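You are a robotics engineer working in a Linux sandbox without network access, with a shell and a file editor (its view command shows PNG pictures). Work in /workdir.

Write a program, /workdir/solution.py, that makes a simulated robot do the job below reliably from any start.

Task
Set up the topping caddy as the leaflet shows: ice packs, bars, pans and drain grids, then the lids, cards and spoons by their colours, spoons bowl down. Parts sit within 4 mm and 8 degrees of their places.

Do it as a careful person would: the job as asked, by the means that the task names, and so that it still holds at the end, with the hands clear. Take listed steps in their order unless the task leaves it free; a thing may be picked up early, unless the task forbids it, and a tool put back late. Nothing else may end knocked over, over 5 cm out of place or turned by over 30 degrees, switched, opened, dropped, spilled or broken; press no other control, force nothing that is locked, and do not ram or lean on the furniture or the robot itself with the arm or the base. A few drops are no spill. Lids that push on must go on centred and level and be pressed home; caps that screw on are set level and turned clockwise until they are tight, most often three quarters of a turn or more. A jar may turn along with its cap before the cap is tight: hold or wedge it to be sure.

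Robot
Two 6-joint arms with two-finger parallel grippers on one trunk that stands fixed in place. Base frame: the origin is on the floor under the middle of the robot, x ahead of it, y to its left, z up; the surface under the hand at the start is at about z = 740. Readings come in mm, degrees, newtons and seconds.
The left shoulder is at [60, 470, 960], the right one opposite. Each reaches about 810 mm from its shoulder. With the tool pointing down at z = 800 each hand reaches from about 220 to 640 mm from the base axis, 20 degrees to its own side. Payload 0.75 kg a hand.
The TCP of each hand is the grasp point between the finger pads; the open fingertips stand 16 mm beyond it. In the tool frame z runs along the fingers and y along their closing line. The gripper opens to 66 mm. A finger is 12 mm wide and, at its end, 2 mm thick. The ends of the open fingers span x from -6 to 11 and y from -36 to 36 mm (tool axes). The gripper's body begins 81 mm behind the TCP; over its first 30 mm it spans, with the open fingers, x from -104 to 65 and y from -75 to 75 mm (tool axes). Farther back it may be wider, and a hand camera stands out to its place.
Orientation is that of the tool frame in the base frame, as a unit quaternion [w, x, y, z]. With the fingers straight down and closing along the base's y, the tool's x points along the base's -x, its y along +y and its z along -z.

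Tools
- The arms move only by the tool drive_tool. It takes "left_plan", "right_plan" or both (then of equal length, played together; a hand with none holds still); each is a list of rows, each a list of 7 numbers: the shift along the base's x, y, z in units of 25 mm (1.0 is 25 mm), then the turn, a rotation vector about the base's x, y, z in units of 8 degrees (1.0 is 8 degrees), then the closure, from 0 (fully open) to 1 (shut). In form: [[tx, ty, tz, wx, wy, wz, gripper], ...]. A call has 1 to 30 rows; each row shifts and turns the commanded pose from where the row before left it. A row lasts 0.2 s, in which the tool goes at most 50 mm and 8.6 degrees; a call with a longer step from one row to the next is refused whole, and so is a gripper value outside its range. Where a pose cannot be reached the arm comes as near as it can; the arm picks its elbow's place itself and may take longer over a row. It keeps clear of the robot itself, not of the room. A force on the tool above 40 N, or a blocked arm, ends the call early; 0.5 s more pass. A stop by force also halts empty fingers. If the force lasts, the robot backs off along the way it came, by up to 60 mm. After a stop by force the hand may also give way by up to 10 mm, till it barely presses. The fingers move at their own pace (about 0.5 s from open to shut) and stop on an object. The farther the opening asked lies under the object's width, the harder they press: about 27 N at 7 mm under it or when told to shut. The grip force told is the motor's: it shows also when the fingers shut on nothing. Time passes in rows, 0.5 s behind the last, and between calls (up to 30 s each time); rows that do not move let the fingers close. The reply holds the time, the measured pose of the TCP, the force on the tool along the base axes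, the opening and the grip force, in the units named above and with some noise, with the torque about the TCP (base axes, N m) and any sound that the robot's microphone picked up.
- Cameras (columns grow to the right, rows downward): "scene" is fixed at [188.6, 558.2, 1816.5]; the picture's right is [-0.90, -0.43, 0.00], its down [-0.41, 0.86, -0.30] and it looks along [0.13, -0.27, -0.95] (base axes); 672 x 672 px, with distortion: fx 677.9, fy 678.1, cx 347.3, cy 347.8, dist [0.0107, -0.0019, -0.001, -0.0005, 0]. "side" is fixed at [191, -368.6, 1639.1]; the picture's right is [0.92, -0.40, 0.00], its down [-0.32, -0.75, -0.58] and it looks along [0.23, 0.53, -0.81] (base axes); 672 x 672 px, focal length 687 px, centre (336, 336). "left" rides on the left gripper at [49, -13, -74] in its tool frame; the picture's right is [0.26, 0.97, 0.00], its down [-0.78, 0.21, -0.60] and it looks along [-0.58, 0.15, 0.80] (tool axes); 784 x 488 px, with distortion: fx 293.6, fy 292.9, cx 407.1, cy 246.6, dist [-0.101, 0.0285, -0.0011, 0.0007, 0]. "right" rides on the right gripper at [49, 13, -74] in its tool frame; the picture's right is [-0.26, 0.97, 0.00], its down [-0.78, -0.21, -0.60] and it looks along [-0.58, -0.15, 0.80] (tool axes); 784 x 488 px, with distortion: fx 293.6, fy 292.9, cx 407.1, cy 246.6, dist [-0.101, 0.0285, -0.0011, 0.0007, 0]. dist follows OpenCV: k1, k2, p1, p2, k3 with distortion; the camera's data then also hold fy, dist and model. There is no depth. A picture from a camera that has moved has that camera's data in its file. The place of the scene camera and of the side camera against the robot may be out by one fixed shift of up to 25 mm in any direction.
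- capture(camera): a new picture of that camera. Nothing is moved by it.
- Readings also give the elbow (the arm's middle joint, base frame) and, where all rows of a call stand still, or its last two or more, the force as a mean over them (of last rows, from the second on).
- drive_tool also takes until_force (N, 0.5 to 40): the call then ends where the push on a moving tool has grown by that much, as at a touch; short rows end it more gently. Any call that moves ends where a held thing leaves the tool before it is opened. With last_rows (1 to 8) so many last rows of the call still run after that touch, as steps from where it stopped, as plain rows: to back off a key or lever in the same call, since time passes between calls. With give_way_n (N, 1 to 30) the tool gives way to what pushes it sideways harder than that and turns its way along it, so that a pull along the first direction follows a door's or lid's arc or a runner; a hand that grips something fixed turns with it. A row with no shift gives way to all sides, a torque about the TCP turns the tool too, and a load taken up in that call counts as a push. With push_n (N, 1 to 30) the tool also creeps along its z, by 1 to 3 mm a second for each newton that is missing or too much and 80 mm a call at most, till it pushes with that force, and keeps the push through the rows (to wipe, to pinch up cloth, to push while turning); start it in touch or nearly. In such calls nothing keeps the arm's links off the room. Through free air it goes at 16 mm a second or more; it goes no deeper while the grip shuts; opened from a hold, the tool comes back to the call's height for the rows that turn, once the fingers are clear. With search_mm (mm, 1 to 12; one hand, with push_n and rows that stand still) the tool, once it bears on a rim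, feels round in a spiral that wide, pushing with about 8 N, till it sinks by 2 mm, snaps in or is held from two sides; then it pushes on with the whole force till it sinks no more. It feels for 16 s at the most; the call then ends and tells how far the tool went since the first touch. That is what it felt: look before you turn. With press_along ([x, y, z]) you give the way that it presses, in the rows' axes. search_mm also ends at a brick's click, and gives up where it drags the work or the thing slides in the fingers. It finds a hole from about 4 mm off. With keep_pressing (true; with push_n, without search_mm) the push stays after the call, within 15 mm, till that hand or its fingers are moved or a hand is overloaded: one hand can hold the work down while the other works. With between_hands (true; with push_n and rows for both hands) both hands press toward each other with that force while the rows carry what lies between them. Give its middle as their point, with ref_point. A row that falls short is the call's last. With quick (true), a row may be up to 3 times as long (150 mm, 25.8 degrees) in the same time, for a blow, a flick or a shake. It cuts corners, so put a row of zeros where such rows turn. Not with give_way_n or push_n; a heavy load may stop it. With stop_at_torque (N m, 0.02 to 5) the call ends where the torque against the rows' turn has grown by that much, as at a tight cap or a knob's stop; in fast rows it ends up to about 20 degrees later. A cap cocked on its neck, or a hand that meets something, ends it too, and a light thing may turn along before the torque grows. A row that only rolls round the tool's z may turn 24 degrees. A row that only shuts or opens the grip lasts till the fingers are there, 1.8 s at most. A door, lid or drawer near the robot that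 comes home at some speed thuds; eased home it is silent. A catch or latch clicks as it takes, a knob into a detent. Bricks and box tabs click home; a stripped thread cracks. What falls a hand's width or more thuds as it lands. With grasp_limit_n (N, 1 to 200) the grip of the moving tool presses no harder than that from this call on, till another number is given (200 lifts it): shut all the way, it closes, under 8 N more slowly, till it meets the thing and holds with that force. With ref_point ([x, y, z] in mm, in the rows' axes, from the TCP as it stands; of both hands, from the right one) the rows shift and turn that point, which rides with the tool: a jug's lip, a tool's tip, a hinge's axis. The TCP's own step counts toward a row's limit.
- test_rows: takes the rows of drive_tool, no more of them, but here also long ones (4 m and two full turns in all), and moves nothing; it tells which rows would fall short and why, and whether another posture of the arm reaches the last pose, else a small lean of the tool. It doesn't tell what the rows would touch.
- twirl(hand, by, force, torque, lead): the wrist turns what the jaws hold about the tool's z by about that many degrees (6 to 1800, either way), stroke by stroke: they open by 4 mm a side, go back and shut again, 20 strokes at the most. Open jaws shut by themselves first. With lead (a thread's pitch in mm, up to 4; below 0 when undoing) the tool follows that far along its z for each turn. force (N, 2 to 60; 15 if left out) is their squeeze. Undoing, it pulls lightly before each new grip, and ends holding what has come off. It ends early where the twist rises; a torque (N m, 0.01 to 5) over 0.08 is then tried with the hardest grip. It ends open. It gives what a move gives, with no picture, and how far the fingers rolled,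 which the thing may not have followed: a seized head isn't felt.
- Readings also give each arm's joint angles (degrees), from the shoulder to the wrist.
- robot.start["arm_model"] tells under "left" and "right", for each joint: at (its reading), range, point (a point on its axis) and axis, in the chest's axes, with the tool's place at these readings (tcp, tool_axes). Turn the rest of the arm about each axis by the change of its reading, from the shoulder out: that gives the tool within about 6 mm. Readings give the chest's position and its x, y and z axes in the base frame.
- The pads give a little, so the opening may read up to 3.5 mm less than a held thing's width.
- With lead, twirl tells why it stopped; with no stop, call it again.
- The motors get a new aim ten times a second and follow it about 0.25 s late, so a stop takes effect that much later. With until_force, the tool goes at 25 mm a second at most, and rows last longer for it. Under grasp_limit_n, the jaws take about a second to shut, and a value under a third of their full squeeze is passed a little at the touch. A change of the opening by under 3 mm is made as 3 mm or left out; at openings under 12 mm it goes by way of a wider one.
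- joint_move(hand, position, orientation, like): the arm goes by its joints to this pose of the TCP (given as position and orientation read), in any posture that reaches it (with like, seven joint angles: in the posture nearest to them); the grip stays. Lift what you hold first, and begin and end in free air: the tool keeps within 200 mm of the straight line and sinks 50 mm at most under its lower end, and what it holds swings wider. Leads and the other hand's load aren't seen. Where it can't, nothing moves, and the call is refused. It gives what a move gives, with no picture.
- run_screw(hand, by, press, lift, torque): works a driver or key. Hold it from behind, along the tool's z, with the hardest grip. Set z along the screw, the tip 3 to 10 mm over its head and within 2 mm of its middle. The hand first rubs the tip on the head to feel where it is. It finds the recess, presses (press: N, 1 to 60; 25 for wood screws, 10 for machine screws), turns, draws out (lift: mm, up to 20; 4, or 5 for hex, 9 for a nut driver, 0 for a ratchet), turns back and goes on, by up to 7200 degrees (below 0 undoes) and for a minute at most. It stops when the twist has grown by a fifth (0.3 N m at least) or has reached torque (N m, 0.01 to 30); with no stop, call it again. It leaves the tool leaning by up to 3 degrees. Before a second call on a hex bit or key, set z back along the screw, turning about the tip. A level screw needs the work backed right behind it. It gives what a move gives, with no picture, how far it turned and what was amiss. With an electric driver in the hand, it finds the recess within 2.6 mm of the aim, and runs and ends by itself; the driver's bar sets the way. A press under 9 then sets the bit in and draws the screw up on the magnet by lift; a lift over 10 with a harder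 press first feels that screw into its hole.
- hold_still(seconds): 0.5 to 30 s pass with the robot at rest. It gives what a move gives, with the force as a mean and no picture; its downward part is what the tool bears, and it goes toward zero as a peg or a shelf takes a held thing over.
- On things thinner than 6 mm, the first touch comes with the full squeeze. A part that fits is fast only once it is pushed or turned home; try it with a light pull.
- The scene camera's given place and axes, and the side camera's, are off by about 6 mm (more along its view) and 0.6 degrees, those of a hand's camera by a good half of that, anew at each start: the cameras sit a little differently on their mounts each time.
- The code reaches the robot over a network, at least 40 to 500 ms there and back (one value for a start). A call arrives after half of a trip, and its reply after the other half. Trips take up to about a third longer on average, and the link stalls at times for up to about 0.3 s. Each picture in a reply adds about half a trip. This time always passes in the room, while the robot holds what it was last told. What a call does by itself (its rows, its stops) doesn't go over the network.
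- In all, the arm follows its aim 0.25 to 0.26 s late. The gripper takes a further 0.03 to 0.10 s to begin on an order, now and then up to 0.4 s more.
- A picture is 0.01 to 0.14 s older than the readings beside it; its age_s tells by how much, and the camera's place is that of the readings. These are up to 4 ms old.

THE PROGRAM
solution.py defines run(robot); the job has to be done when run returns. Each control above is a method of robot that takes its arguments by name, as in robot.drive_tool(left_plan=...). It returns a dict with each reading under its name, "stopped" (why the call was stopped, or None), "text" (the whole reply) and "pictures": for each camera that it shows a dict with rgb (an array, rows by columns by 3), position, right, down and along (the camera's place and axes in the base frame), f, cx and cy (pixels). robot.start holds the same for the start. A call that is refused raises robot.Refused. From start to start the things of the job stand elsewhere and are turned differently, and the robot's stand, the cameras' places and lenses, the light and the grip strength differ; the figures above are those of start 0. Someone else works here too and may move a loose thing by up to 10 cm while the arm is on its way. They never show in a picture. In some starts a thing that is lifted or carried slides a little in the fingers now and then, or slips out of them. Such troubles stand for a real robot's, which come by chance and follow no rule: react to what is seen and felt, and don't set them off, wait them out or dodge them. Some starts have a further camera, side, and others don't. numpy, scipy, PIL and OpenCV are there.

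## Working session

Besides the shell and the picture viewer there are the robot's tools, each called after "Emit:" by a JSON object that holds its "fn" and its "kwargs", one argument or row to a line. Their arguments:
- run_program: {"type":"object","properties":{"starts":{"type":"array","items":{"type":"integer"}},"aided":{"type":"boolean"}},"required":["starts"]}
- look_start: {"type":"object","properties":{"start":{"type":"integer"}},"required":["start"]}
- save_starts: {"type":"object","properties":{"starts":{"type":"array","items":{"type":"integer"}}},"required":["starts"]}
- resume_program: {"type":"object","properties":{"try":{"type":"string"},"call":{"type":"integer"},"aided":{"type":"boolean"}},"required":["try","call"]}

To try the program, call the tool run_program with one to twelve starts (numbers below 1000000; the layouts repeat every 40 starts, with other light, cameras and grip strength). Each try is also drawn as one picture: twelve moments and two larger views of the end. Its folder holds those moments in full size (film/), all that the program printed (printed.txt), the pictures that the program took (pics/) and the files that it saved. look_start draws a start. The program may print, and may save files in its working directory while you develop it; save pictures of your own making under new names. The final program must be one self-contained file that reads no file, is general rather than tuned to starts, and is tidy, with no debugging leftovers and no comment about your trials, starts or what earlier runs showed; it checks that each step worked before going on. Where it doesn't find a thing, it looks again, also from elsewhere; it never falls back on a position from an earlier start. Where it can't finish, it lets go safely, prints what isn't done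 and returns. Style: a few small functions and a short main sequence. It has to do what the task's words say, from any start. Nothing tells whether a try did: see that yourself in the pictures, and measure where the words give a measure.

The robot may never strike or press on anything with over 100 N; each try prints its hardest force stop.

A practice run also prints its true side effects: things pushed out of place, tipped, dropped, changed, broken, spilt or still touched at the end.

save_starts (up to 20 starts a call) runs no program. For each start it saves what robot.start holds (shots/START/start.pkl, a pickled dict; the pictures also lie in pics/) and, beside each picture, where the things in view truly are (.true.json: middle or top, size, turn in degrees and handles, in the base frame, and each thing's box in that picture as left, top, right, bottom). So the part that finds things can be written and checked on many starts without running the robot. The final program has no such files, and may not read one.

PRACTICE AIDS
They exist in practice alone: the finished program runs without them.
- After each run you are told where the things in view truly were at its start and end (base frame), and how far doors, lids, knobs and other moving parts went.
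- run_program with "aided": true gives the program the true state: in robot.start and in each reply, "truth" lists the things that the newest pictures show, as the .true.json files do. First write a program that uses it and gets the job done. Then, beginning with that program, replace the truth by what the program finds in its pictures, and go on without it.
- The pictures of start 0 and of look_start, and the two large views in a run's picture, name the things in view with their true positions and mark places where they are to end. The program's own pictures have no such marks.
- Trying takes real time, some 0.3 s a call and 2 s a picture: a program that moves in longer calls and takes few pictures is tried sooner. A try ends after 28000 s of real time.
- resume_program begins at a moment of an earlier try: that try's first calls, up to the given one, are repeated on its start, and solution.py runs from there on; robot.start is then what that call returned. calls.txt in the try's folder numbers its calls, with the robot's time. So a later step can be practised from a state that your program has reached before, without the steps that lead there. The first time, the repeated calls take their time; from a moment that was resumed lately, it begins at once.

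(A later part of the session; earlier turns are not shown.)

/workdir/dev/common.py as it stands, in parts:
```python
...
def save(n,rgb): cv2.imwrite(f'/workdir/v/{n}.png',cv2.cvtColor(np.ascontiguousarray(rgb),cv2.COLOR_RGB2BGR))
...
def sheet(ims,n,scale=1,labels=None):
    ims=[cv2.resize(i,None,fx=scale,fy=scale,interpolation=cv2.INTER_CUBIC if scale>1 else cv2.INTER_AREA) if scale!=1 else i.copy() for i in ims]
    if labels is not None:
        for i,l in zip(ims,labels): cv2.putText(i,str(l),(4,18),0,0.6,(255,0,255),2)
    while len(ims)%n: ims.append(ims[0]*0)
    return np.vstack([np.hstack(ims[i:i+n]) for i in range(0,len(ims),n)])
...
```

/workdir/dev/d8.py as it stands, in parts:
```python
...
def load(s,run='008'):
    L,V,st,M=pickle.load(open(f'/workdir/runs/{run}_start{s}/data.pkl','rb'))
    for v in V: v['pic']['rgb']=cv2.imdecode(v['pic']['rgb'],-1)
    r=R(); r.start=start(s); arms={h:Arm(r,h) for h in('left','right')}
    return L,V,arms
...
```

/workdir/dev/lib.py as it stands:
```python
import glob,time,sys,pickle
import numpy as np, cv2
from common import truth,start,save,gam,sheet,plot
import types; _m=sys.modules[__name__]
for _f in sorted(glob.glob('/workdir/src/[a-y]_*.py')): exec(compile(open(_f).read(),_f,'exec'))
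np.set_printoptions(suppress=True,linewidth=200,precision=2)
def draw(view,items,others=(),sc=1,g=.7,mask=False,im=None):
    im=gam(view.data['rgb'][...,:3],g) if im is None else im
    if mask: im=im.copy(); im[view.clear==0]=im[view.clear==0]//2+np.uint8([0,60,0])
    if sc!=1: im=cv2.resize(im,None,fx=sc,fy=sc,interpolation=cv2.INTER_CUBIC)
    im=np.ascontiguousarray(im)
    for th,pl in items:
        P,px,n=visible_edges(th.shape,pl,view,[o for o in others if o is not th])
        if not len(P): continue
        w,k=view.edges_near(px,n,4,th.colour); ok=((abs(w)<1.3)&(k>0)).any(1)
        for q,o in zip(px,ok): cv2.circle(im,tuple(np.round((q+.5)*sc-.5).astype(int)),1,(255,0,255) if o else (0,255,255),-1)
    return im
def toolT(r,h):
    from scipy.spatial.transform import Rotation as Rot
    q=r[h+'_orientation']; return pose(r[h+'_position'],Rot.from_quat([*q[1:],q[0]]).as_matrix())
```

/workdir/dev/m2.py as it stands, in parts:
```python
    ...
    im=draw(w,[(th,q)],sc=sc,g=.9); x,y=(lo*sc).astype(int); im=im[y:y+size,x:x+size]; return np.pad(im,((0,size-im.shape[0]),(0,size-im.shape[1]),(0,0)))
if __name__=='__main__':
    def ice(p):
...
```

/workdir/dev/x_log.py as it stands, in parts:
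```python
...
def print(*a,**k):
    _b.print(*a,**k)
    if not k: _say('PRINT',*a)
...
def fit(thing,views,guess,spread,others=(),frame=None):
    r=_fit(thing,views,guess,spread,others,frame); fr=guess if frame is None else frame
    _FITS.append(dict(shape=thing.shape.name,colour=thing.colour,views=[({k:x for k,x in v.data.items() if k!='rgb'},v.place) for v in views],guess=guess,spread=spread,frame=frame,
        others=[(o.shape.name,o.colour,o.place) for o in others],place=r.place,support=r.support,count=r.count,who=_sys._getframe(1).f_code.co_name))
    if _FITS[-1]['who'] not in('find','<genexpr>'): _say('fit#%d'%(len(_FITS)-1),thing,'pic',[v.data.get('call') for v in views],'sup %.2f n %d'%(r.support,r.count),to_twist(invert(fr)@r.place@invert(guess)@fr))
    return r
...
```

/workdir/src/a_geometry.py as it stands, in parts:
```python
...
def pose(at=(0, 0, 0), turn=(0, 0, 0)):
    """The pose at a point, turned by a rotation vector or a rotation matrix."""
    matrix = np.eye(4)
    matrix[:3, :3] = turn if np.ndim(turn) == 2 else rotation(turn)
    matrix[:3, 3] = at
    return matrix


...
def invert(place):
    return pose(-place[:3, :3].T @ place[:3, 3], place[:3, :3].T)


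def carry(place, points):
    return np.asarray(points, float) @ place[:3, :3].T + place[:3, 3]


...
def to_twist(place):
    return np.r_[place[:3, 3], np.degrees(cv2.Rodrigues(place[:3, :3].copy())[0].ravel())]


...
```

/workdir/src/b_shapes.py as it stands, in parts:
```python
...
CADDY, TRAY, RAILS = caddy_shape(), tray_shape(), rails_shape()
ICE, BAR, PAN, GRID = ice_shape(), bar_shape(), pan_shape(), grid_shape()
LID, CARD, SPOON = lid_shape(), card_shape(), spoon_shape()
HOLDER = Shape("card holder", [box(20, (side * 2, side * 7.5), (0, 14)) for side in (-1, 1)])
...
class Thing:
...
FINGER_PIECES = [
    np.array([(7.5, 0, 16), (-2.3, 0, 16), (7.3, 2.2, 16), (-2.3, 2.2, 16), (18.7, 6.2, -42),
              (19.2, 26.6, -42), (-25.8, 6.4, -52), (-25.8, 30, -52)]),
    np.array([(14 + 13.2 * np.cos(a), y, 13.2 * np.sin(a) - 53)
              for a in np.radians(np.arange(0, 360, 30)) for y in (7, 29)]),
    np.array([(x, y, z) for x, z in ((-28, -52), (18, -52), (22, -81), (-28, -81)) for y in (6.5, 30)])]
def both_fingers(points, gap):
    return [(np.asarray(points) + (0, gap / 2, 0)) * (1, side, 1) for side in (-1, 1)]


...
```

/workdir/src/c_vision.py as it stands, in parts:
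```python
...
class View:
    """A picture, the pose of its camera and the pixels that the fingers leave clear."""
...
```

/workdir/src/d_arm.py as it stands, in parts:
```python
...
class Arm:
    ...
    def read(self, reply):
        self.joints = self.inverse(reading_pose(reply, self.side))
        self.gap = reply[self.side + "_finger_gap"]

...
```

```bash
cd /workdir/runs/009_start0; head -130 log.txt | cut -c1-210
```

```text
   1    2 c1  L to [335.7 518.6 980. ] d 172 miss [-3.3  0.9 -0.2] [ 0.1  0.2 -0.4] q [ 10 -13 120   0  74   1] gap 66.0 F [3 1 0] 
   1    2 c2  fit#0 fingers pic [2] sup 0.89 n 304 [-0.7 -0.2  1.1  0.  -0.1  0.1]
   2    7 c3  R to [ 335.7 -518.6  980. ] d 512 miss [-0.5 -2.2  1.7] [1.2 1.  0. ] q [-11 -12 118   1  75  -1] gap 66.0 F [ 4 -1  1] 
   3    7 c4  fit#1 fingers pic [4] sup 0.91 n 302 [ 1.6 -2.4 -2.1  0.1  0.1 -0.3]
   3    7 c4  calibrate 
   4   11 c5    L to [424.6 194.3 968.7] d 338 miss [-1.5 -0.6 -3.9] [-0.3  0.1  0.5] q [-37  11  95   0  59  -2] gap 66.0 F [-3  3  0] 
   5   11 c6    spot_caddy 
   6   11 c6     -> 0.86
   6   11 c6    solve_errors 
   6   11 c6     -> [0.]
   7   16 c7    L to [388.6 228.8 907.5] d 77 miss [ 1.  -2.1  1.4] [-0.6  0.9  0.1] q [-43  17  98  18  68  45] gap 66.0 F [ 1 -1  1] 
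   8   16 c8    spot_caddy 
   9   16 c8     -> 0.79
   9   16 c8    solve_errors 
   9   16 c8     -> [0.2 0.1]
  10   21 c9    L to [451.4 260.9 881.7] d 78 miss [-1.6  1.4 -2. ] [ 1.6  1.5 -0.4] q [-23  33  80  -8  82 140] gap 66.0 F [-6  2  0] 
  11   21 c10    spot_caddy 
  12   21 c10     -> 0.82
  12   21 c10    solve_errors 
  12   21 c10     -> [0.3 0.3 0.4]
  13   28 c11    L to [354.  298.4 901.6] d 105 miss [-7.   4.9 -1.9] [ 1.2 -0.8  1.3] q [-18  -9 140 -40  28 -14] gap 66.0 F [ 3 -1 -2] 
  14   28 c12    spot_caddy 
  15   28 c12     -> 0.84
  15   28 c12    solve_errors 
  15   28 c12     -> [0.4 0.3 0.5 0.6]
  18   40 c14    L to [321.  237.3 907.5] d 71 miss [-2.3  5.6 -4.8] [2.1 1.5 1.1] q [-57  -5 137  58  34 161] gap 66.0 F [1 0 2] 
  18   40 c15    spot_caddy 
  19   40 c15     -> 0.85
  19   40 c15    solve_errors 
  20   40 c15     -> [0.5 0.5 0.8 0.7 0.8]
  22   50 c17    L to [335.7 518.6 980. ] d 286 miss [ 0.9  4.9 -1.1] [ 0.2 -1.4  0.8] q [ 11 -13 120   5  71  -4] gap 66.0 F [ 1  0 -2] 
  23   56 c18    R to [331.6 115.2 971.7] d 636 miss [-8.2  5.2 -2.2] [0.4 0.3 0.1] q [66 48 35 -1 71  2] gap 66.0 F [-4 -8 -3] 
  24   56 c19    spot_caddy 
  25   56 c19     -> 0.86
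  25   56 c19    solve_errors 
  25   56 c19     -> [0.5 0.4 0.8 0.7 0.8 0.1]
  26   60 c20    R to [415.1  86.2 915.4] d 106 miss [-1.4 -2.2 -5.7] [-1.8  1.1  0.5] q [ 51  48  50  28  52 -74] gap 66.0 F [ 7  8 -1] 
  27   60 c21    spot_caddy 
  28   60 c21     -> 0.84
  28   60 c21    solve_errors 
  28   60 c21     -> [0.5 0.5 0.8 0.7 0.8 0.4 0.3]
  29   65 c22    R to [278.3 172.8 922.2] d 166 miss [-6.4  1.4  5.7] [ 1.2 -0.4  2.1] q [ 78  51  43 -24  53  71] gap 66.0 F [-1 -8 -2] 
  30   65 c23    spot_caddy 
  31   65 c23     -> 0.85
  31   65 c23    solve_errors 
  31   65 c23     -> [0.5 0.5 0.8 0.7 0.8 0.5 0.2 0.3]
  32   70 c24    R to [332.5 150.3 947.2] d 68 miss [-2.5 -2.2 -8.7] [-0.8 -0.3 -0.7] q [ 67  41  61  -5  32 128] gap 66.0 F [3 8 0] 
  33   70 c25    spot_caddy 
  34   70 c25     -> 0.83
  34   70 c25    solve_errors 
  34   70 c25     -> [0.5 0.4 0.8 0.7 0.8 0.7 0.3 0.5 0.5]
  35   78 c26    R to [ 335.7 -518.6  980. ] d 669 miss [1.8 2.5 6.9] [ 2.4 -1.   0.3] q [-11 -13 118   4  72  -3] gap 66.0 F [ 4 -1  0] 
  35   78 c26   -> (array([416.1, 251.3]), np.float64(-22.3), [(array([ 1.6, -0.2, -0. , -4.8,  1.1,  3.8]), array([ 0.5, -0.1,  0.4, -0. , -0. ,  0. ])), (array([ 0. ,  0.1,  0.4, -1.6,  1.8,  0.6]), array([ 0
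  35   78 c26  survey 
  36   79 c27    L to [326.3 556.5 955. ] d 36 miss [ 1.2 -1.2  2. ] [-0.  -0.3 -0.1] q [ 16 -11 122   5  67  -4] gap 66.0 F [ 0 -1  3] 
  37   82 c29    L to [459.4 599.8 955. ] d 139 miss [-2.4  1.9 -3.5] [0.4 0.1 0.2] q [17 14 92  5 72 -4] gap 66.0 F [-4 -1 -1] 
  39   84 c31    L to [592.6 643.  955. ] d 142 miss [ 1.1 -2.4 -5.5] [-0.3  0.5 -0.5] q [16 39 52  5 80 -4] gap 66.0 F [-3 -1  0] 
  40   88 c33    L to [600.9 325.1 955. ] d 316 miss [-1.   1.  -2.2] [0.3 0.1 0.4] q [-17  38  53   5  80  -4] gap 66.0 F [ 8 -2 -1] 
  41   90 c35    L to [465.7 361.3 955. ] d 139 miss [ 1.6 -2.5  3.6] [-0.3 -0.2 -0.4] q [-17  15  91   4  74  -3] gap 66.0 F [ 5 -2  0] 
  43   93 c37    L to [330.5 397.5 955. ] d 142 miss [2.3 2.  2.4] [ 0.2 -0.4  0.5] q [-16 -11 122   5  67  -4] gap 66.0 F [ 4 -1  1] 
  44   95 c39    L to [335.7 518.6 980. ] d 121 miss [-1.6 -0.8  1. ] [-0.3  0.  -0.3] q [  9 -13 119   4  73  -3] gap 66.0 F [ 0  0 -1] 
  46   95 c39    fit#56 tray pic [28, 30, 32, 34, 36, 38] sup 0.98 n 126 [-0.5 -2.2  1.8 -0.2  0.3  0.1]
  51  104 c40    R to [ 259.3 -232.5  955. ] d 296 miss [-2.2  2.5  1.8] [1.  0.6 0.6] q [ 50  -6 117   3  67  -2] gap 66.0 F [-1  0  0] 
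  52  107 c42    R to [ 349.3 -125.3  955. ] d 140 miss [-3.4 -0.2 -4.7] [-0.2  0.   0.2] q [50 19 84  2 74 -1] gap 66.0 F [-2 -3 -1] 
  53  109 c44    R to [432.8 -25.7 955. ] d 132 miss [-2.2  1.2 -2.6] [-0.4  0.3 -0.2] q [50 45 41  2 84  0] gap 66.0 F [-6 -7 -2] 
  55  112 c46    R to [ 589.9 -234.1  955. ] d 263 miss [ 1.1 -1.3  1.8] [ 0.3 -0.3 -0.1] q [24 44 42  2 84 -1] gap 66.0 F [-3 -2 -2] 
  56  114 c48    R to [ 471.1 -287.   955. ] d 131 miss [ 1.3  0.3 -1.3] [-0.2  0.1  0. ] q [24 20 82  1 75 -1] gap 66.0 F [6 3 0] 
  57  117 c50    R to [ 343.2 -343.9  955. ] d 142 miss [-0.3  1.1  3.2] [0.2 0.2 0.5] q [ 24  -6 116   2  67  -1] gap 66.0 F [4 1 1] 
  58  120 c52    R to [ 335.7 -518.6  980. ] d 177 miss [-0.4 -4.7  0.6] [-0.4 -0.1 -0.5] q [-11 -13 119   1  71  -1] gap 66.0 F [ 4 -1  0] 
  60  120 c52    fit#87 tray pic [41, 43, 45, 47, 49, 51] sup 0.87 n 180 [ 1.2 -2.6 -0.5  0.2  0.  -0.4]
  64  120 c52   -> 
      caddy [416.1 251.3 740.    0.    0.  -22.3]
      tray [446.2 567.5 740.    0.    0.   90.3]
      yellow lid [489.7 564.9 744.7  -0.3  -0.2  90.1]
      green lid [490.3 470.6 743.5   0.3  -0.7  90.2]
      red lid [488.8 658.7 747.9  -0.7   1.5  90.4]
      yellow card [581.  477.1 742.2  -0.3   0.9  89.9]
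      green card [579.9 654.  745.8   0.5  -0.5  90.2]
      red card [580.7 565.3 745.2  -0.7  -0.4  89.9]
      pan [349.8 469.5 745.7  -0.8  -0.6  90. ]
      pan [348.8 659.4 746.1   0.6  -1.4  89.9]
      pan [349.3 564.4 746.1   0.2  -1.2  90. ]
      tray [444.6 -60.8 740.    0.    0.   89.9]
      blue ice pack [507.6  38.5 742.7  -1.1   2.9  86.3]
      blue ice pack [506.6 -39.9 745.1   2.    0.5  93.1]
      yellow spoon [ 524.3 -138.3  749.5    1.3    2.5   89.6]
      green spoon [ 523.7 -176.   749.8    1.5    0.5   89.7]
      red spoon [ 524.2 -100.2  750.3    1.     2.5   89.7]
      drain grid [352.2  44.2 741.4   1.6  -1.2  89.7]
      drain grid [351.6 -24.  742.6   0.3  -1.1  89.4]
      drain grid [351.4 -90.7 743.3   0.3  -0.5  89.9]
      bar [ 355.2 -140.5  749.7    0.7   -0.9   89.9]
      bar [ 355.  -177.2  749.6   -2.5    2.4   90.1]
      card holder [581.  477.1 744.    0.    0.   89.9]
      card holder [579.9 654.  744.    0.    0.   90.2]
      card holder [580.7 565.3 744.    0.    0.   89.9]
      rails [444.6 -60.8 740.    0.    0.  -90.1]
  64  120 c52  fill ('blue ice pack', -50)
  64  120 c52    plan 
  64  120 c52     -> ('seat', 'left', np.float64(4.3), array([369.8, 270.3, 750. ,   0. ,   0. , 157.7]), 'hold', array([   0. ,   16.5,   22.4,  122. , -122. ,   10.7]))
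  64  120 c52    pick 
  67  133 c54      L to [483.3  43.4 819.6] d 523 miss [-4.9 -1.  -6.2] [ 0.6  1.2 -0.1] q [-49  56  48   9  69 132] gap 66.0 F [ 1 -1  3] 
  67  133 c55      fit#121 blue ice pack pic [55] sup 1.00 n 124 [ 0.3 -1.9  0.7 -0.8 -0.9  0.4]
  67  133 c55      close_on 
  68  136 c56        L to [488.1  41.5 797.3] d 18 miss [-0.7 -1.1  0.7] [ 0.1  0.3 -0.5] q [-49  59  45  11  67 131] gap 61.0 F [-5  6  2] 
  68  137 c57        L to [490.1  41.1 785.5] d 13 miss [ 0.4  2.7 -1.9] [0.1 0.1 0.3] q [-48  60  46  11  65 130] gap 61.0 F [-2  1  3] 
  68  138 c58        L to [490.1  41.1 785.5] d 3 miss [ 0.  -0.5  1. ] [ 0.2  0.1 -0. ] q [-48  60  45  11  67 130] gap 61.0 F [-6  6  0] 
  69  140 c59        L to [493.5  40.4 765.8] d 21 miss [-0.5 -0.4  1. ] [-0.2 -0.2  0.1] q [-48  62  45  11  64 130] gap 61.0 F [-4  5  1] C
  70  142 c60        L grip 0 gap 49.4 force 26.9 moved [ 1.7  1.4  0.1 -0.6  0.3 -0.1]
  70  144 c61      L to [493.5  40.4 795.8] d 29 miss [ 0.7  1.4 -5.3] [-0.3  0.1  0.2] q [-48  60  44  10  67 131] gap 49.4 F [ 3 -3 -3] 
  71  144 c62      fit#122 blue ice pack pic [62] sup 1.00 n 113 [-1.  -0.1  0.8  1.4 -0.3  0.2]
  71  144 c62    plan 
  71  144 c62     -> ('seat', 'left', np.float64(0.7), array([369.8, 270.3, 750. ,   0. ,   0. , 157.7]), 'hold', array([   0.2,   15.7,   23.3,  121.4, -121.1,    9.4]))
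  71  144 c62    seat 
  72  148 c63      L to [363.7 255.9 855.3] d 259 miss [-0.2 -2.1  1.9] [-0.9 -0.6 -0.7] q [-43  15 112  17  53  61] gap 49.4 F [ 3 -2 -3] 
  73  148 c64      fit#123 blue ice pack pic [64] sup 0.96 n 113 [-0.4  0.1 -0.4  0.   1.3 -0.2]
  73  148 c64      fit#124 caddy pic [64] sup 0.91 n 191 [ 0.1  0.1  0.3  0.1  0.2 -0. ]
  73  148 c64      lower 
  74  150 c65        L to [364.1 256.6 836.4] d 21 miss [0.1 1.6 2.1] [-0.2 -0.2 -0.1] q [-41  17 113  16  51  61] gap 49.4 F [ 1 -1  2] 
  74  151 c66        L to [364.1 256.6 836.4] d 3 miss [-0.9  0.9 -1. ] [0.1 0.3 0.4] q [-42  18 113  16  51  61] gap 49.4 F [-3  2 -1] 
  75  152 c67        L to [364.1 256.6 836.4] d 2 miss [ 1.2 -0.4  0.3] [-0.1  0.  -0.5] q [-42  18 113  16  51  62] gap 49.4 F [ 2 -2 -3] 
  75  153 c68        L to [364.1 256.6 836.4] d 1 miss [ 0.6 -1.6  0.5] [-0.1 -0.3  0.1] q [-42  18 113  17  51  61] gap 49.4 F [ 4 -3 -3] 
  76  154 c69        L to [364.1 256.6 836.4] d 2 miss [-2.   1.  -0.9] [0.3 0.1 0.1] q [-42  18 113  16  51  61] gap 49.4 F [ 3 -3 -3] 
  76  156 c70        L to [364.1 256.6 828.4] d 7 miss [-0.2  1.1  0.1] [-0.3  0.3 -0. ] q [-41  19 113  16  49  62] gap 49.4 F [0 0 0] C
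  77  158 c71        L to [364.1 256.6 814.4] d 14 miss [1.  1.2 0.6] [-0.3  0.2 -0. ] q [-41  20 114  17  47  61] gap 49.4 F [ 0 -2  1] C
  78  160 c72        L to [364.1 256.6 800.4] d 15 miss [0.1 1.  1.4] [-0.4  0.2  0.2] q [-41  22 114  17  45  60] gap 49.4 F [1 0 2] C
  78  162 c73        L to [364.1 256.6 786.4] d 15 miss [0.6 0.5 0.9] [-0.4  0.1  0. ] q [-41  24 115  17  42  60] gap 49.4 F [0 0 1] C
  79  164 c74        L to [364.1 256.6 772.4] d 15 miss [-0.5  0.8  2.7] [-0.4 -0.1  0.3] q [-41  26 115  18  40  58] gap 49.2 F [ 0 -1  8] C
  79  164 c74       -> True
  79  164 c74      let_go 
```

View /workdir/runs/009_start0/film.png

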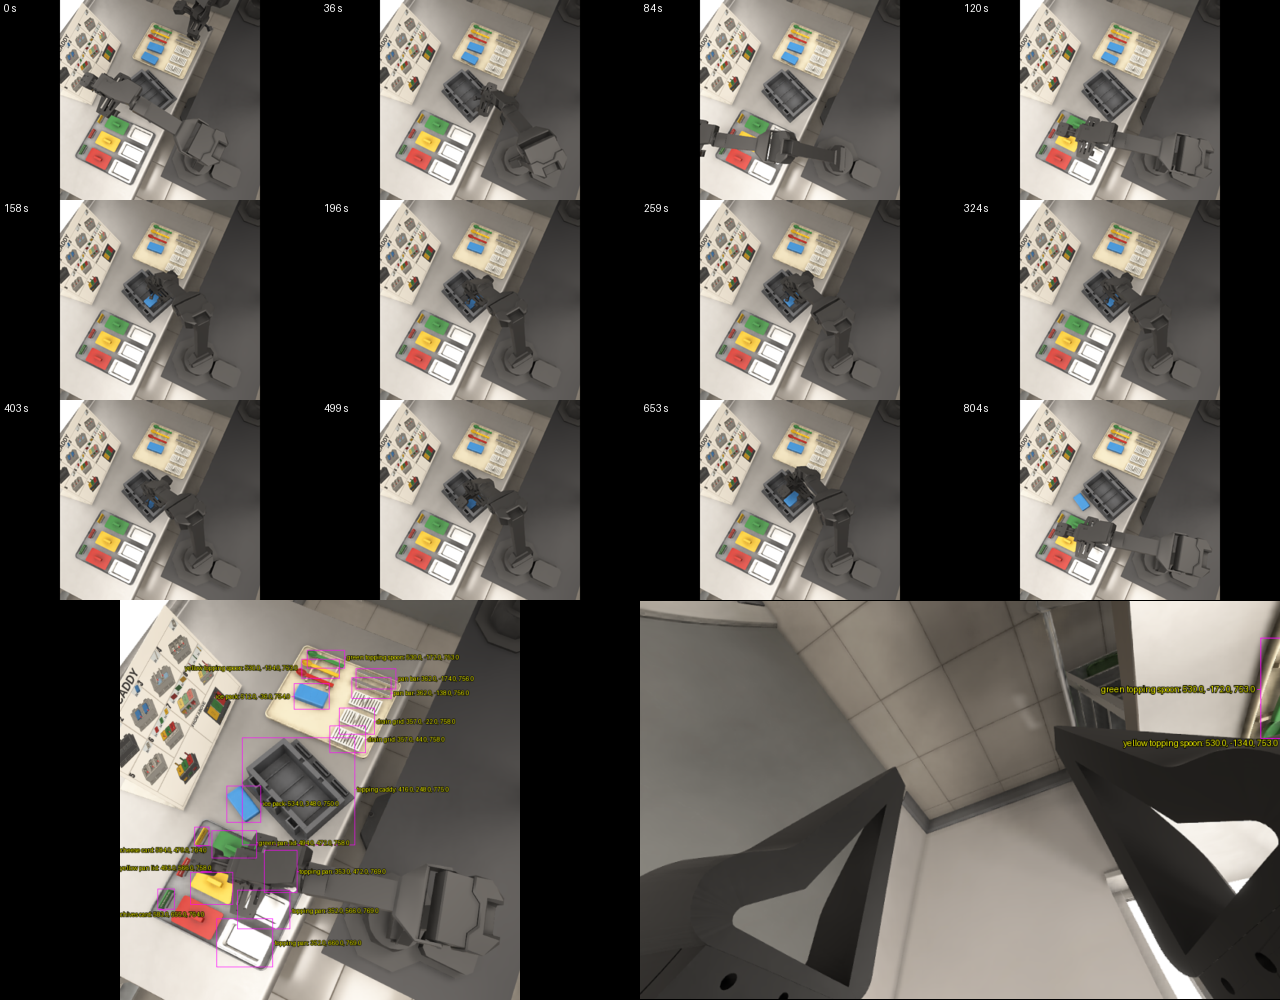

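```bash
cd /workdir/runs/009_start0; sed -n 131,185p log.txt | cut -c1-190; grep -n -B12 -A8 "stopped" log.txt | cut -c1-200 | tail -40; cd /workdir/dev; cat > ov.py <<'E'
"""ov.py RUN fit#... : overlays of logged fits"""
from lib import *
import json
SH={s.name:s for s in(CADDY,TRAY,RAILS,ICE,BAR,PAN,GRID,LID,CARD,SPOON,HOLDER)}
def load_run(run):
    d=glob.glob(f'/workdir/runs/{run}*')[0]; F,TR=pickle.load(open(d+'/fits.pkl','rb')); return d,F,TR
def view_of(d,data,place):
    data=dict(data); data['rgb']=cv2.imread(glob.glob(f"{d}/pics/%03d_{data['side']}.png"%data['call'])[0])[...,::-1]
    return View(data,place,[carry(invert(data['mount']),f) for p in FINGER_PIECES for f in both_fingers(p,data['gap'])])
def rec(d,f):
    return Thing(SH[f['shape']],f['colour']),[view_of(d,*v) for v in f['views']],[Thing(SH[n],c,p) for n,c,p in f['others']]
if __name__=='__main__':
    d,F,TR=load_run(sys.argv[1]); ims=[]
    for a in sys.argv[2:]:
        grp=[F[int(i)] for i in a.split('+')]; im=None
        for f in grp:
            th,vs,ot=rec(d,f); im=draw(vs[0],[(th,f['place'])],ot,im=im)
            tr=TR.get(f['views'][0][0]['call']) or []
            print(a,th,'sup %.2f'%f['support'],to_twist(f['place']@pose(th.shape.bounds.mean(0))),[(t['centre'],t['yaw'],t['tilt']) for t in tr if f['shape'].split()[-1] in t['name']])
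        cv2.putText(im,a,(4,18),0,.6,(255,255,0),2); ims.append(im)
    save('a',sheet(ims,min(2,len(ims))) if len(ims)<5 else sheet(ims,3,.7))
E
python ov.py 009 121 123+124 125+126 127
```

```text
  79  166 c75        L grip 62.4 gap 61.9 force 0.2 moved [-0.2  1.6 -0.5 -0.2 -0.1  0.2]
  80  168 c76        L to [362.  254.8 794.9] d 20 miss [-0.6  0.3 -0. ] [-0.6  0.3 -0. ] q [-42  23 115  17  43  60] gap 62.4 F [ 1  0 -3] 
  81  170 c77        L to [359.1 250.2 829.4] d 35 miss [ 0.4 -0.6  1.1] [ 0.3 -0.   0.2] q [-43  19 113  16  50  59] gap 66.0 F [ 1 -2 -3] 
  81  170 c78      fit#125 caddy pic [78] sup 0.72 n 250 [-0.4 -0.3  0.4  0.1  0.2  0.1]
  81  170 c78      fit#126 blue ice pack pic [78] sup 0.91 n 152 [-0.6 -1.8  1.8 -0.5  0.6 -0.1]
  82  170 c78    plan 
  82  170 c78     -> ('seat', 'left', np.float64(1.3), array([369.5, 270.2, 750.5,   0.3,  -0.1, 157.7]), 'hold', array([  -0. ,   -2.5,   22.7,  124.7, -124.7,    5.4]))
  82  170 c78    pick 
  82  172 c79      L to [368.6 270.3 831.4] d 22 miss [1.6 0.8 0.3] [ 0.1 -0.5  0.1] q [-37  17 115  12  48  67] gap 66.0 F [ 1 -1  3] 
  83  172 c80      fit#127 blue ice pack pic [80] sup 0.96 n 160 [ 0.5 -0.6  1.6 -0.9  0.2  0. ]
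  83  172 c80      close_on 
  83  175 c81        L to [369.  272.3 810.1] d 21 miss [-1.4  0.7 -0.7] [-0.2  0.7 -0.1] q [-37  20 116  13  45  67] gap 61.0 F [ 1 -1  2] 
  84  177 c82        L to [369.6 273.4 798.1] d 11 miss [ 0.1 -0.3  0.2] [-0.2  0.  -0.4] q [-37  22 116  13  43  67] gap 61.0 F [1 0 2] 
  84  179 c83        L to [370.6 275.3 778.3] d 20 miss [-1.2  0.7 -0.5] [ 0.2 -0.4  0.2] q [-37  24 117  15  39  64] gap 61.0 F [-1  1  1] C
  85  180 c84        L grip 0 gap 49.2 force 26.9 moved [ 0.1 -0.6  0.4  0.2  0.1  0.1]
  86  182 c85      L to [370.6 275.3 808.3] d 31 miss [-0.9 -0.3 -0.8] [0.4 0.2 0.3] q [-37  20 116  14  45  66] gap 49.2 F [ 0 -1 -5] 
  86  182 c86      fit#128 blue ice pack pic [86] sup 0.96 n 135 [-1.5 -0.1  0.9 -0.2 -2.3  0.8]
  86  182 c86    plan 
  86  182 c86     -> ('seat', 'left', np.float64(0.6), array([369.5, 270.2, 750.5,   0.3,  -0.1, 157.7]), 'hold', array([  -0.2,   -3.4,   23.7,  124.5, -122.7,    8.1]))
  86  182 c86    seat 
  87  184 c87      L to [371.  273.3 856.2] d 49 miss [ 0.6  2.4 -0.2] [ 0.4 -0.5  0.4] q [-38  15 112  14  54  66] gap 49.2 F [-2  2  0] 
  88  184 c88      fit#129 blue ice pack pic [88] sup 0.99 n 136 [-0.1  0.1  0.2  0.4  1.6 -0.2]
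  88  184 c88      fit#130 caddy pic [88] sup 0.90 n 263 [ 0.3  0.3  0.1  0.1  0.2 -0. ]
  88  184 c88      lower 
  88  186 c89        L to [371.4 274.  837.3] d 19 miss [ 0.5 -0.9  1. ] [ 0.  -0.  -0.2] q [-37  17 113  12  50  68] gap 49.2 F [0 1 2] 
  89  187 c90        L to [371.4 274.  837.3] d 1 miss [-0.2 -0.7  0.2] [-0.1  0.2 -0.1] q [-37  17 114  12  50  68] gap 49.2 F [ 1 -1  0] 
  89  189 c91        L to [371.4 274.  837.3] d 1 miss [ 0.2 -0.1 -0. ] [-0.1  0.1  0.1] q [-37  17 114  12  50  68] gap 49.2 F [-1 -1  1] 
  90  190 c92        L to [371.4 274.  829.3] d 8 miss [0.7 0.9 0.6] [-0.1 -0.2  0. ] q [-37  18 114  12  49  68] gap 49.2 F [ 0 -1  1] C
  90  192 c93        L to [371.4 274.  815.3] d 15 miss [0.2 1.6 0.8] [-0.2 -0.4  0. ] q [-37  19 115  13  46  67] gap 49.2 F [ 1 -2  1] C
  91  194 c94        L to [371.4 274.  801.3] d 15 miss [-0.   0.3  0.8] [-0.1 -0.3  0.1] q [-37  21 115  13  44  67] gap 49.2 F [-2  2  2] C
  91  196 c95        L to [371.4 274.  787.3] d 15 miss [-0.7  0.4  0.3] [-0.2 -0.2 -0.1] q [-37  23 116  13  41  67] gap 49.2 F [1 0 0] C
  92  198 c96        L to [371.4 274.  773.3] d 14 miss [-0.1 -0.1  3.6] [-0.3 -0.4 -0. ] q [-37  25 116  13  40  66] gap 49.2 F [-4  4 14] C
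  92  198 c96       -> False
  93  201 c97      L to [371.4 274.  849.3] d 72 miss [-0.8  0.9 -2.3] [0.2 0.1 0.1] q [-37  16 113  12  52  68] gap 49.2 F [ 1  1 -5] 
  94  201 c98      fit#131 blue ice pack pic [98] sup 0.96 n 136 [ 0.2 -0.   0.   0.1  0.5 -0.1]
  94  201 c98      lower 
  95  203 c99        L to [371.4 273.8 837.3] d 10 miss [1.3 0.1 1.9] [ 0.1 -0.2  0.2] q [-37  17 114  12  50  69] gap 49.2 F [0 0 1] 
  95  204 c100        L to [371.4 273.8 837.3] d 2 miss [-0.  -0.7 -0. ] [-0.2 -0.1 -0.2] q [-37  17 114  11  50  69] gap 49.2 F [ 1 -1  1] 
  95  206 c101        L to [371.4 273.8 837.3] d 1 miss [-0.9  0.2  0.3] [ 0.   0.2 -0.1] q [-37  17 114  11  50  69] gap 49.2 F [-3  2  0] 
  96  207 c102        L to [371.4 273.8 837.3] d 1 miss [1.6 1.1 0.1] [-0.2 -0.1  0.3] q [-36  17 114  11  50  69] gap 49.2 F [-3  2  0] 
  97  208 c103        L to [371.4 273.8 837.3] d 2 miss [ 0.1 -1.4  0.1] [-0.2 -0.1 -0.1] q [-37  17 114  11  50  69] gap 49.2 F [-1  2 -1] 
  97  210 c104        L to [371.4 273.8 829.3] d 8 miss [ 0.2  1.3 -0.2] [ 0.2 -0.  -0.1] q [-37  18 114  12  49  69] gap 49.2 F [0 0 0] C
  98  212 c105        L to [371.4 273.8 815.3] d 14 miss [-0.3  1.7 -0.6] [ 0.1  0.1 -0.4] q [-37  20 115  12  46  69] gap 49.2 F [ 1 -1  2] C
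  99  214 c106        L to [371.4 273.8 801.3] d 14 miss [-1.5  0.7 -0.2] [ 0.2  0.  -0.3] q [-37  21 115  12  44  68] gap 49.2 F [0 0 1] C
  99  215 c107        L to [371.4 273.8 787.3] d 14 miss [-2.3  1.1 -0.8] [ 0.1  0.2 -0.4] q [-37  23 116  12  42  68] gap 49.2 F [0 0 1] C
 100  217 c108        L to [371.4 273.8 773.3] d 13 miss [-0.2  0.8  3.8] [-0.2 -0.3 -0.1] q [-37  25 116  13  39  67] gap 49.2 F [-5  4 13] C
 100  217 c108       -> False
 101  220 c109      L to [371.4 273.8 849.3] d 72 miss [-1.7  0.1 -1.6] [ 0.4  0.3 -0.6] q [-37  15 113  11  52  69] gap 49.2 F [ 0  0 -4] 
 102  220 c110      fit#132 blue ice pack pic [110] sup 0.97 n 136 [-0.   0.   0.   0.1  0.4 -0.1]
 102  220 c110      lower 
 102  222 c111        L to [372.5 273.5 837.4] d 11 miss [1.  1.1 1. ] [ 0.1 -0.   0.2] q [-36  17 113  11  50  69] gap 49.2 F [0 0 0] 
 103  223 c112        L to [372.5 273.5 837.4] d 2 miss [-0.5 -1.4 -0.3] [-0.3 -0.1  0.1] q [-37  17 114  11  50  69] gap 49.2 F [ 2 -1  1] 
 103  224 c113        L to [372.5 273.5 837.4] d 2 miss [ 0.7  1.6 -0.5] [-0.1  0.  -0. ] q [-36  17 114  11  50  70] gap 49.2 F [-3  1 -1] 
 103  225 c114        L to [372.5 273.5 837.4] d 2 miss [-0.1  0.5 -0.1] [ 0.3 -0.3 -0. ] q [-37  17 114  11  50  69] gap 49.2 F [-3  2 -1] 
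 104  227 c115        L to [372.5 273.5 837.4] d 1 miss [-1.  -0.1 -0.3] [-0.1  0.3  0.2] q [-36  17 114  11  50  69] gap 49.2 F [-2  2  0] 
599- 306  780 c444      close_on 
600- 307  782 c445        L to [542.4 368.7 795.6] d 24 miss [ 0.9 -0.4  2.3] [-0.1 -0.2 -0.3] q [-15  42  78   9  63  55] gap 61.0 F [ 1 -1  2] 
601- 307  784 c446        L to [541.9 369.7 783.7] d 14 miss [ 0.7  1.4 -0.4] [0.1 0.2 0.3] q [-15  43  78   9  61  55] gap 61.0 F [0 0 2] 
602- 307  785 c447        L to [541.9 369.7 783.7] d 2 miss [-1.1 -0.7 -1.7] [ 0.1  0.2 -0.7] q [-15  43  79   9  61  56] gap 61.0 F [ 6 -1 -2] 
603- 307  786 c448        L to [541.9 369.7 783.7] d 2 miss [-0.4  0.1 -0.1] [-0.3  0.   0.2] q [-15  43  79   9  61  55] gap 61.0 F [ 2  0 -2] 
604- 308  788 c449        L to [541.  371.2 763.8] d 20 miss [0.9 0.  1.7] [ 0.1 -0.   0.6] q [-15  45  79   9  59  54] gap 61.0 F [0 1 2] C
605- 308  789 c450        L grip 0 gap 49.2 force 27.0 moved [-0.1  0.4  0.2 -0.2 -0.   0.2]
606- 309  791 c451      L to [541.  371.2 793.8] d 29 miss [-0.7 -0.4 -0.4] [-0.1 -0.   0.1] q [-15  42  79   9  62  55] gap 49.2 F [ 2  0 -3] 
607- 310  791 c452      fit#172 blue ice pack pic [452] sup 0.96 n 136 [-0.4  0.1  1.4 -0.  -0.   0.8]
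608- 310  791 c452    plan 
609- 310  791 c452     -> ('seat', 'left', np.float64(0.6), array([369.1, 270.3, 749.8,   0. ,  -0.1, 157.6]), 'hold', array([   0.1,   -2.7,   24.2,  125.5, -123.8,    5.4]))
610- 310  791 c452    seat 
611: 311  794 c453      TEXT stopped in row 9 (left hand): the held thing left the tool; the commanded pose is now the measured one
612- 311  794 c453      L to [370.1 272.8 856. ] d 207 miss [48.2 14.2  2.9] [-0.   0.3  9.1] q [-31  20 104  10  58  66] gap 0.0 F [-1  0  0] 
613: 311  794 c453    PRINT the left arm was stopped: stopped in row 9 (left hand): the held thing left the tool; the commanded pose is now the measured one
614- 311  794 c453    plan 
615- 312  794 c453     -> ('put down', 'left', np.float64(1.3), array([ 541.4,  368.8,  740. ,    0. ,    0. , -105. ]), 'hold', array([   0.1,   -2.7,   24.2,  125.5, -123.8,    5.4]))
616- 312  794 c453    put_down 
617- 314  801 c454      L to [538.8 369.5 791.2] d 161 miss [-1.8  0.4 -1.7] [ 0.8 -0.8  0.4] q [-14  42  79   6  63  -3] gap 0.0 F [1 0 2] 
618- 314  801 c455      fit#173 blue ice pack pic [455] sup 0.02 n 85 [-0.1 -0.  -0.  -0.   0.   0.2]
619- 314  801 c455      fit#174 blue ice pack pic [455] sup 0.02 n 85 [-0.4 -0.  -0.  -0.1  0.   1. ]
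620- 314  801 c455    PRINT the blue ice pack is not in the left hand
621- 314  801 c455  PRINT the blue ice pack is not in its placeTraceback (most recent call last):
  File "/workdir/dev/ov.py", line 17, in <module>
    th,vs,ot=rec(d,f); im=draw(vs[0],[(th,f['place'])],ot,im=im)
             ~~~^^^^^
  File "/workdir/dev/ov.py", line 11, in rec
    return Thing(SH[f['shape']],f['colour']),[view_of(d,*v) for v in f['views']],[Thing(SH[n],c,p) for n,c,p in f['others']]
                                              ~~~~~~~^^^^^^
  File "/workdir/dev/ov.py", line 8, in view_of
    data=dict(data); data['rgb']=cv2.imread(glob.glob(f"{d}/pics/%03d_{data['side']}.png"%data['call'])[0])[...,::-1]
                                            ~~~~~~~~~~~~~~~~~~~~~~~~~~~~~~~~~~~~~~~~~~~~~~~~~~~~~~~~~~~^^^
IndexError: list index out of range
```

View /workdir/v/a.png

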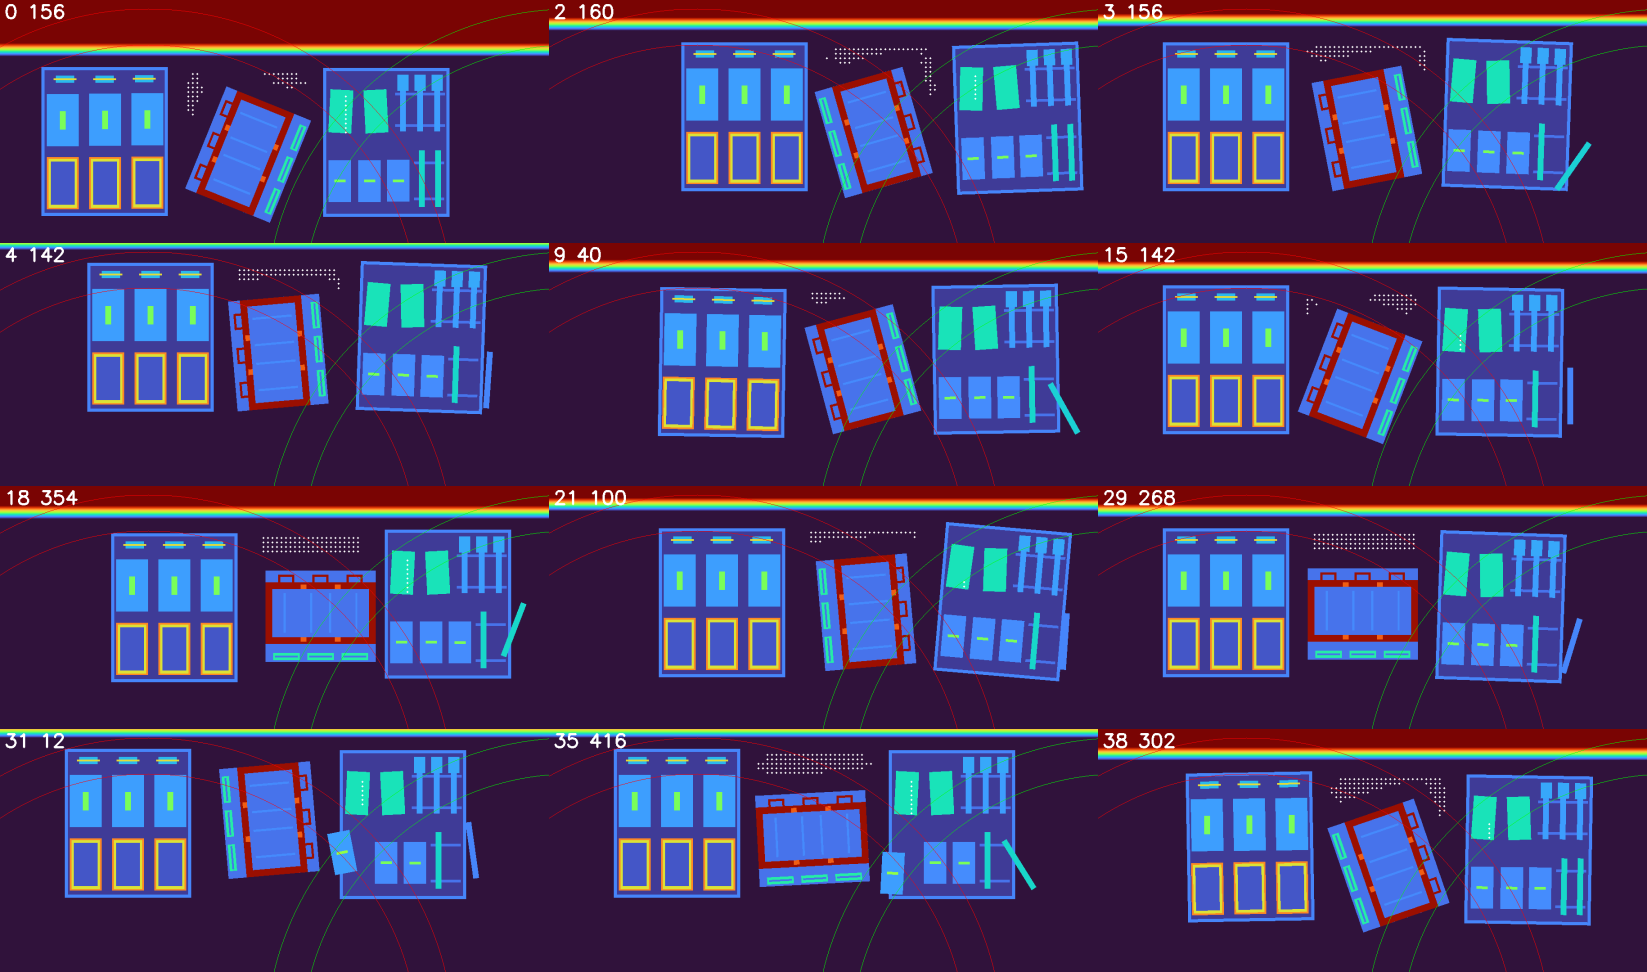

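```bash
cd /workdir/runs/009_start0; rm -f ../../v/*.png; ls pics | grep png | tr '\n' ' ' | cut -c1-700; echo; du -sh pics; grep -n capture calls.txt | head -30 | tr '\n' ';'; python - <<'E'
import pickle
F,TR=pickle.load(open('fits.pkl','rb'))
for c in (55,62,64,78,80,86,88):
    print(c,[t for t in TR[c] if 'ice' in t['name'] or 'caddy' in t['name']])
E
```

```text
000_left.png 000_right.png 000_scene.png 000_side.png 002_left.png 005_right.png 007_left.png 010_left.png 012_left.png 015_left.png 019_left.png 025_right.png 027_right.png 030_right.png 032_right.png 036_left.png 038_left.png 041_left.png 043_left.png 046_left.png 048_left.png 052_right.png 054_right.png 056_right.png 059_right.png 061_right.png 063_right.png 069_left.png 077_left.png 079_left.png 096_left.png 098_left.png 105_left.png 107_left.png 119_left.png 133_left.png 146_left.png 157_left.png 171_left.png 184_left.png 186_left.png 199_left.png 210_left.png 221_left.png 234_left.png 247_left.png 260_left.png 262_left.png 273_left.png 286_left.png 298_left.png 308_left.png 318_left.pn

40M	pics
2:2 2.5 s capture;4:4 7.5 s capture;6:6 11.3 s capture;8:8 16.3 s capture;10:10 20.9 s capture;12:12 28.6 s capture;15:15 39.9 s capture;19:19 56.3 s capture;21:21 60.2 s capture;23:23 65.5 s capture;25:25 70.3 s capture;28:28 79.4 s capture;30:30 81.9 s capture;32:32 84.4 s capture;34:34 88.0 s capture;36:36 90.3 s capture;38:38 92.8 s capture;41:41 104.2 s capture;43:43 106.7 s capture;45:45 109.0 s capture;47:47 112.1 s capture;49:49 114.5 s capture;51:51 117.0 s capture;55:55 133.5 s capture;62:62 143.8 s capture;64:64 147.7 s capture;78:78 169.9 s capture;80:80 172.6 s capture;86:86 182.0 s capture;88:88 184.2 s capture;55 [{'name': 'topping caddy', 'centre': [416.0, 248.0, 775.0], 'size': [244.0, 202.0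, 70.0], 'yaw': -22.0, 'tilt': 0, 'foot_top_z': [740.0, 810.0]}, {'name': 'ice pack', 'centre': [512.0, 42.0, 754.0], 'size': [50.0, 95.0, 20.0], 'yaw': -93.0, 'tilt': 0, 'foot_top_z': [744.0, 764.0]}, {'name': 'ice pack', 'centre': [512.0, -36.0, 754.0], 'size': [50.0, 95.0, 20.0], 'yaw': -87.0, 'tilt': 0, 'foot_top_z': [744.0, 764.0]}]
62 [{'name': 'topping caddy', 'centre': [416.0, 248.0, 775.0], 'size': [244.0, 202.0, 70.0], 'yaw': -22.0, 'tilt': 0, 'foot_top_z': [740.0, 810.0]}, {'name': 'ice pack', 'centre': [513.0, 44.0, 778.0], 'size': [50.0, 95.0, 20.0], 'yaw': -93.0, 'tilt': 1, 'foot_top_z': [767.0, 788.0]}, {'name': 'ice pack', 'centre': [512.0, -36.0, 754.0], 'size': [50.0, 95.0, 20.0], 'yaw': -87.0, 'tilt': 0, 'foot_top_z': [744.0, 764.0]}]
64 [{'name': 'topping caddy', 'centre': [416.0, 248.0, 775.0], 'size': [244.0, 202.0, 70.0], 'yaw': -22.0, 'tilt': 0, 'foot_top_z': [740.0, 810.0]}, {'name': 'ice pack', 'centre': [373.0, 271.0, 844.0], 'size': [50.0, 95.0, 20.0], 'yaw': -23.0, 'tilt': 1, 'foot_top_z': [833.0, 855.0]}, {'name': 'ice pack', 'centre': [512.0, -36.0, 754.0], 'size': [50.0, 95.0, 20.0], 'yaw': -87.0, 'tilt': 0, 'foot_top_z': [744.0, 764.0]}]
78 [{'name': 'topping caddy', 'centre': [416.0, 248.0, 775.0], 'size': [244.0, 202.0, 70.0], 'yaw': -22.0, 'tilt': 0, 'foot_top_z': [740.0, 810.0]}, {'name': 'ice pack', 'centre': [373.0, 275.0, 762.0], 'size': [50.0, 95.0, 20.0], 'yaw': -22.0, 'tilt': 0, 'foot_top_z': [752.0, 772.0]}, {'name': 'ice pack', 'centre': [512.0, -36.0, 754.0], 'size': [50.0, 95.0, 20.0], 'yaw': -87.0, 'tilt': 0, 'foot_top_z': [744.0, 764.0]}]
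80 [{'name': 'topping caddy', 'centre': [416.0, 248.0, 775.0], 'size': [244.0, 202.0, 70.0], 'yaw': -22.0, 'tilt': 0, 'foot_top_z': [740.0, 810.0]}, {'name': 'ice pack', 'centre': [373.0, 275.0, 762.0], 'size': [50.0, 95.0, 20.0], 'yaw': -22.0, 'tilt': 0, 'foot_top_z': [752.0, 772.0]}, {'name': 'ice pack', 'centre': [512.0, -36.0, 754.0], 'size': [50.0, 95.0, 20.0], 'yaw': -87.0, 'tilt': 0, 'foot_top_z': [744.0, 764.0]}]
86 [{'name': 'topping caddy', 'centre': [416.0, 248.0, 775.0], 'size': [244.0, 202.0, 70.0], 'yaw': -22.0, 'tilt': 0, 'foot_top_z': [740.0, 810.0]}, {'name': 'ice pack', 'centre': [372.0, 275.0, 792.0], 'size': [50.0, 95.0, 20.0], 'yaw': -22.0, 'tilt': 0, 'foot_top_z': [782.0, 802.0]}, {'name': 'ice pack', 'centre': [512.0, -36.0, 754.0], 'size': [50.0, 95.0, 20.0], 'yaw': -87.0, 'tilt': 0, 'foot_top_z': [744.0, 764.0]}]
88 [{'name': 'topping caddy', 'centre': [416.0, 248.0, 775.0], 'size': [244.0, 202.0, 70.0], 'yaw': -22.0, 'tilt': 0, 'foot_top_z': [740.0, 810.0]}, {'name': 'ice pack', 'centre': [374.0, 276.0, 841.0], 'size': [50.0, 95.0, 20.0], 'yaw': -21.0, 'tilt': 1, 'foot_top_z': [829.0, 852.0]}, {'name': 'ice pack', 'centre': [512.0, -36.0, 754.0], 'size': [50.0, 95.0, 20.0], 'yaw': -87.0, 'tilt': 0, 'foot_top_z': [744.0, 764.0]}]
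```

```bash
cd /workdir/dev; python - <<'E'
s=open('ov.py').read()
s=s.replace('''cv2.imread(glob.glob(f"{d}/pics/%03d_{data['side']}.png"%data['call'])[0])''','''cv2.imread(sorted([f for f in glob.glob(d+'/pics/*.png') if '/000_' not in f],key=lambda f:int(f.split('/')[-1].split('_')[0]))[data['n']-1])''')
open('ov.py','w').write(s)
E
python ov.py 009 121 123+124 125+126 127
```

```text
121 blue ice pack sup 1.00 [509.82  39.09 753.36  -0.98   1.49  86.77] [([512.0, 42.0, 754.0], -93.0, 0), ([512.0, -36.0, 754.0], -87.0, 0)]
123+124 blue ice pack sup 0.96 [  12.76   -0.09   15.2  -121.85  122.02   -8.05] [([373.0, 271.0, 844.0], -23.0, 1), ([512.0, -36.0, 754.0], -87.0, 0)]
123+124 caddy sup 0.91 [413.58 244.83 775.29   0.14   0.14 -22.39] [([416.0, 248.0, 775.0], -22.0, 0)]
125+126 caddy sup 0.72 [413.14 244.75 775.35   0.09   0.18 -22.28] [([416.0, 248.0, 775.0], -22.0, 0)]
125+126 blue ice pack sup 0.91 [370.24 272.42 763.94  -0.92  -0.12 157.96] [([373.0, 275.0, 762.0], -22.0, 0), ([512.0, -36.0, 754.0], -87.0, 0)]
127 blue ice pack sup 0.96 [369.99 273.16 765.48  -1.39  -1.28 158.  ] [([373.0, 275.0, 762.0], -22.0, 0), ([512.0, -36.0, 754.0], -87.0, 0)]
```

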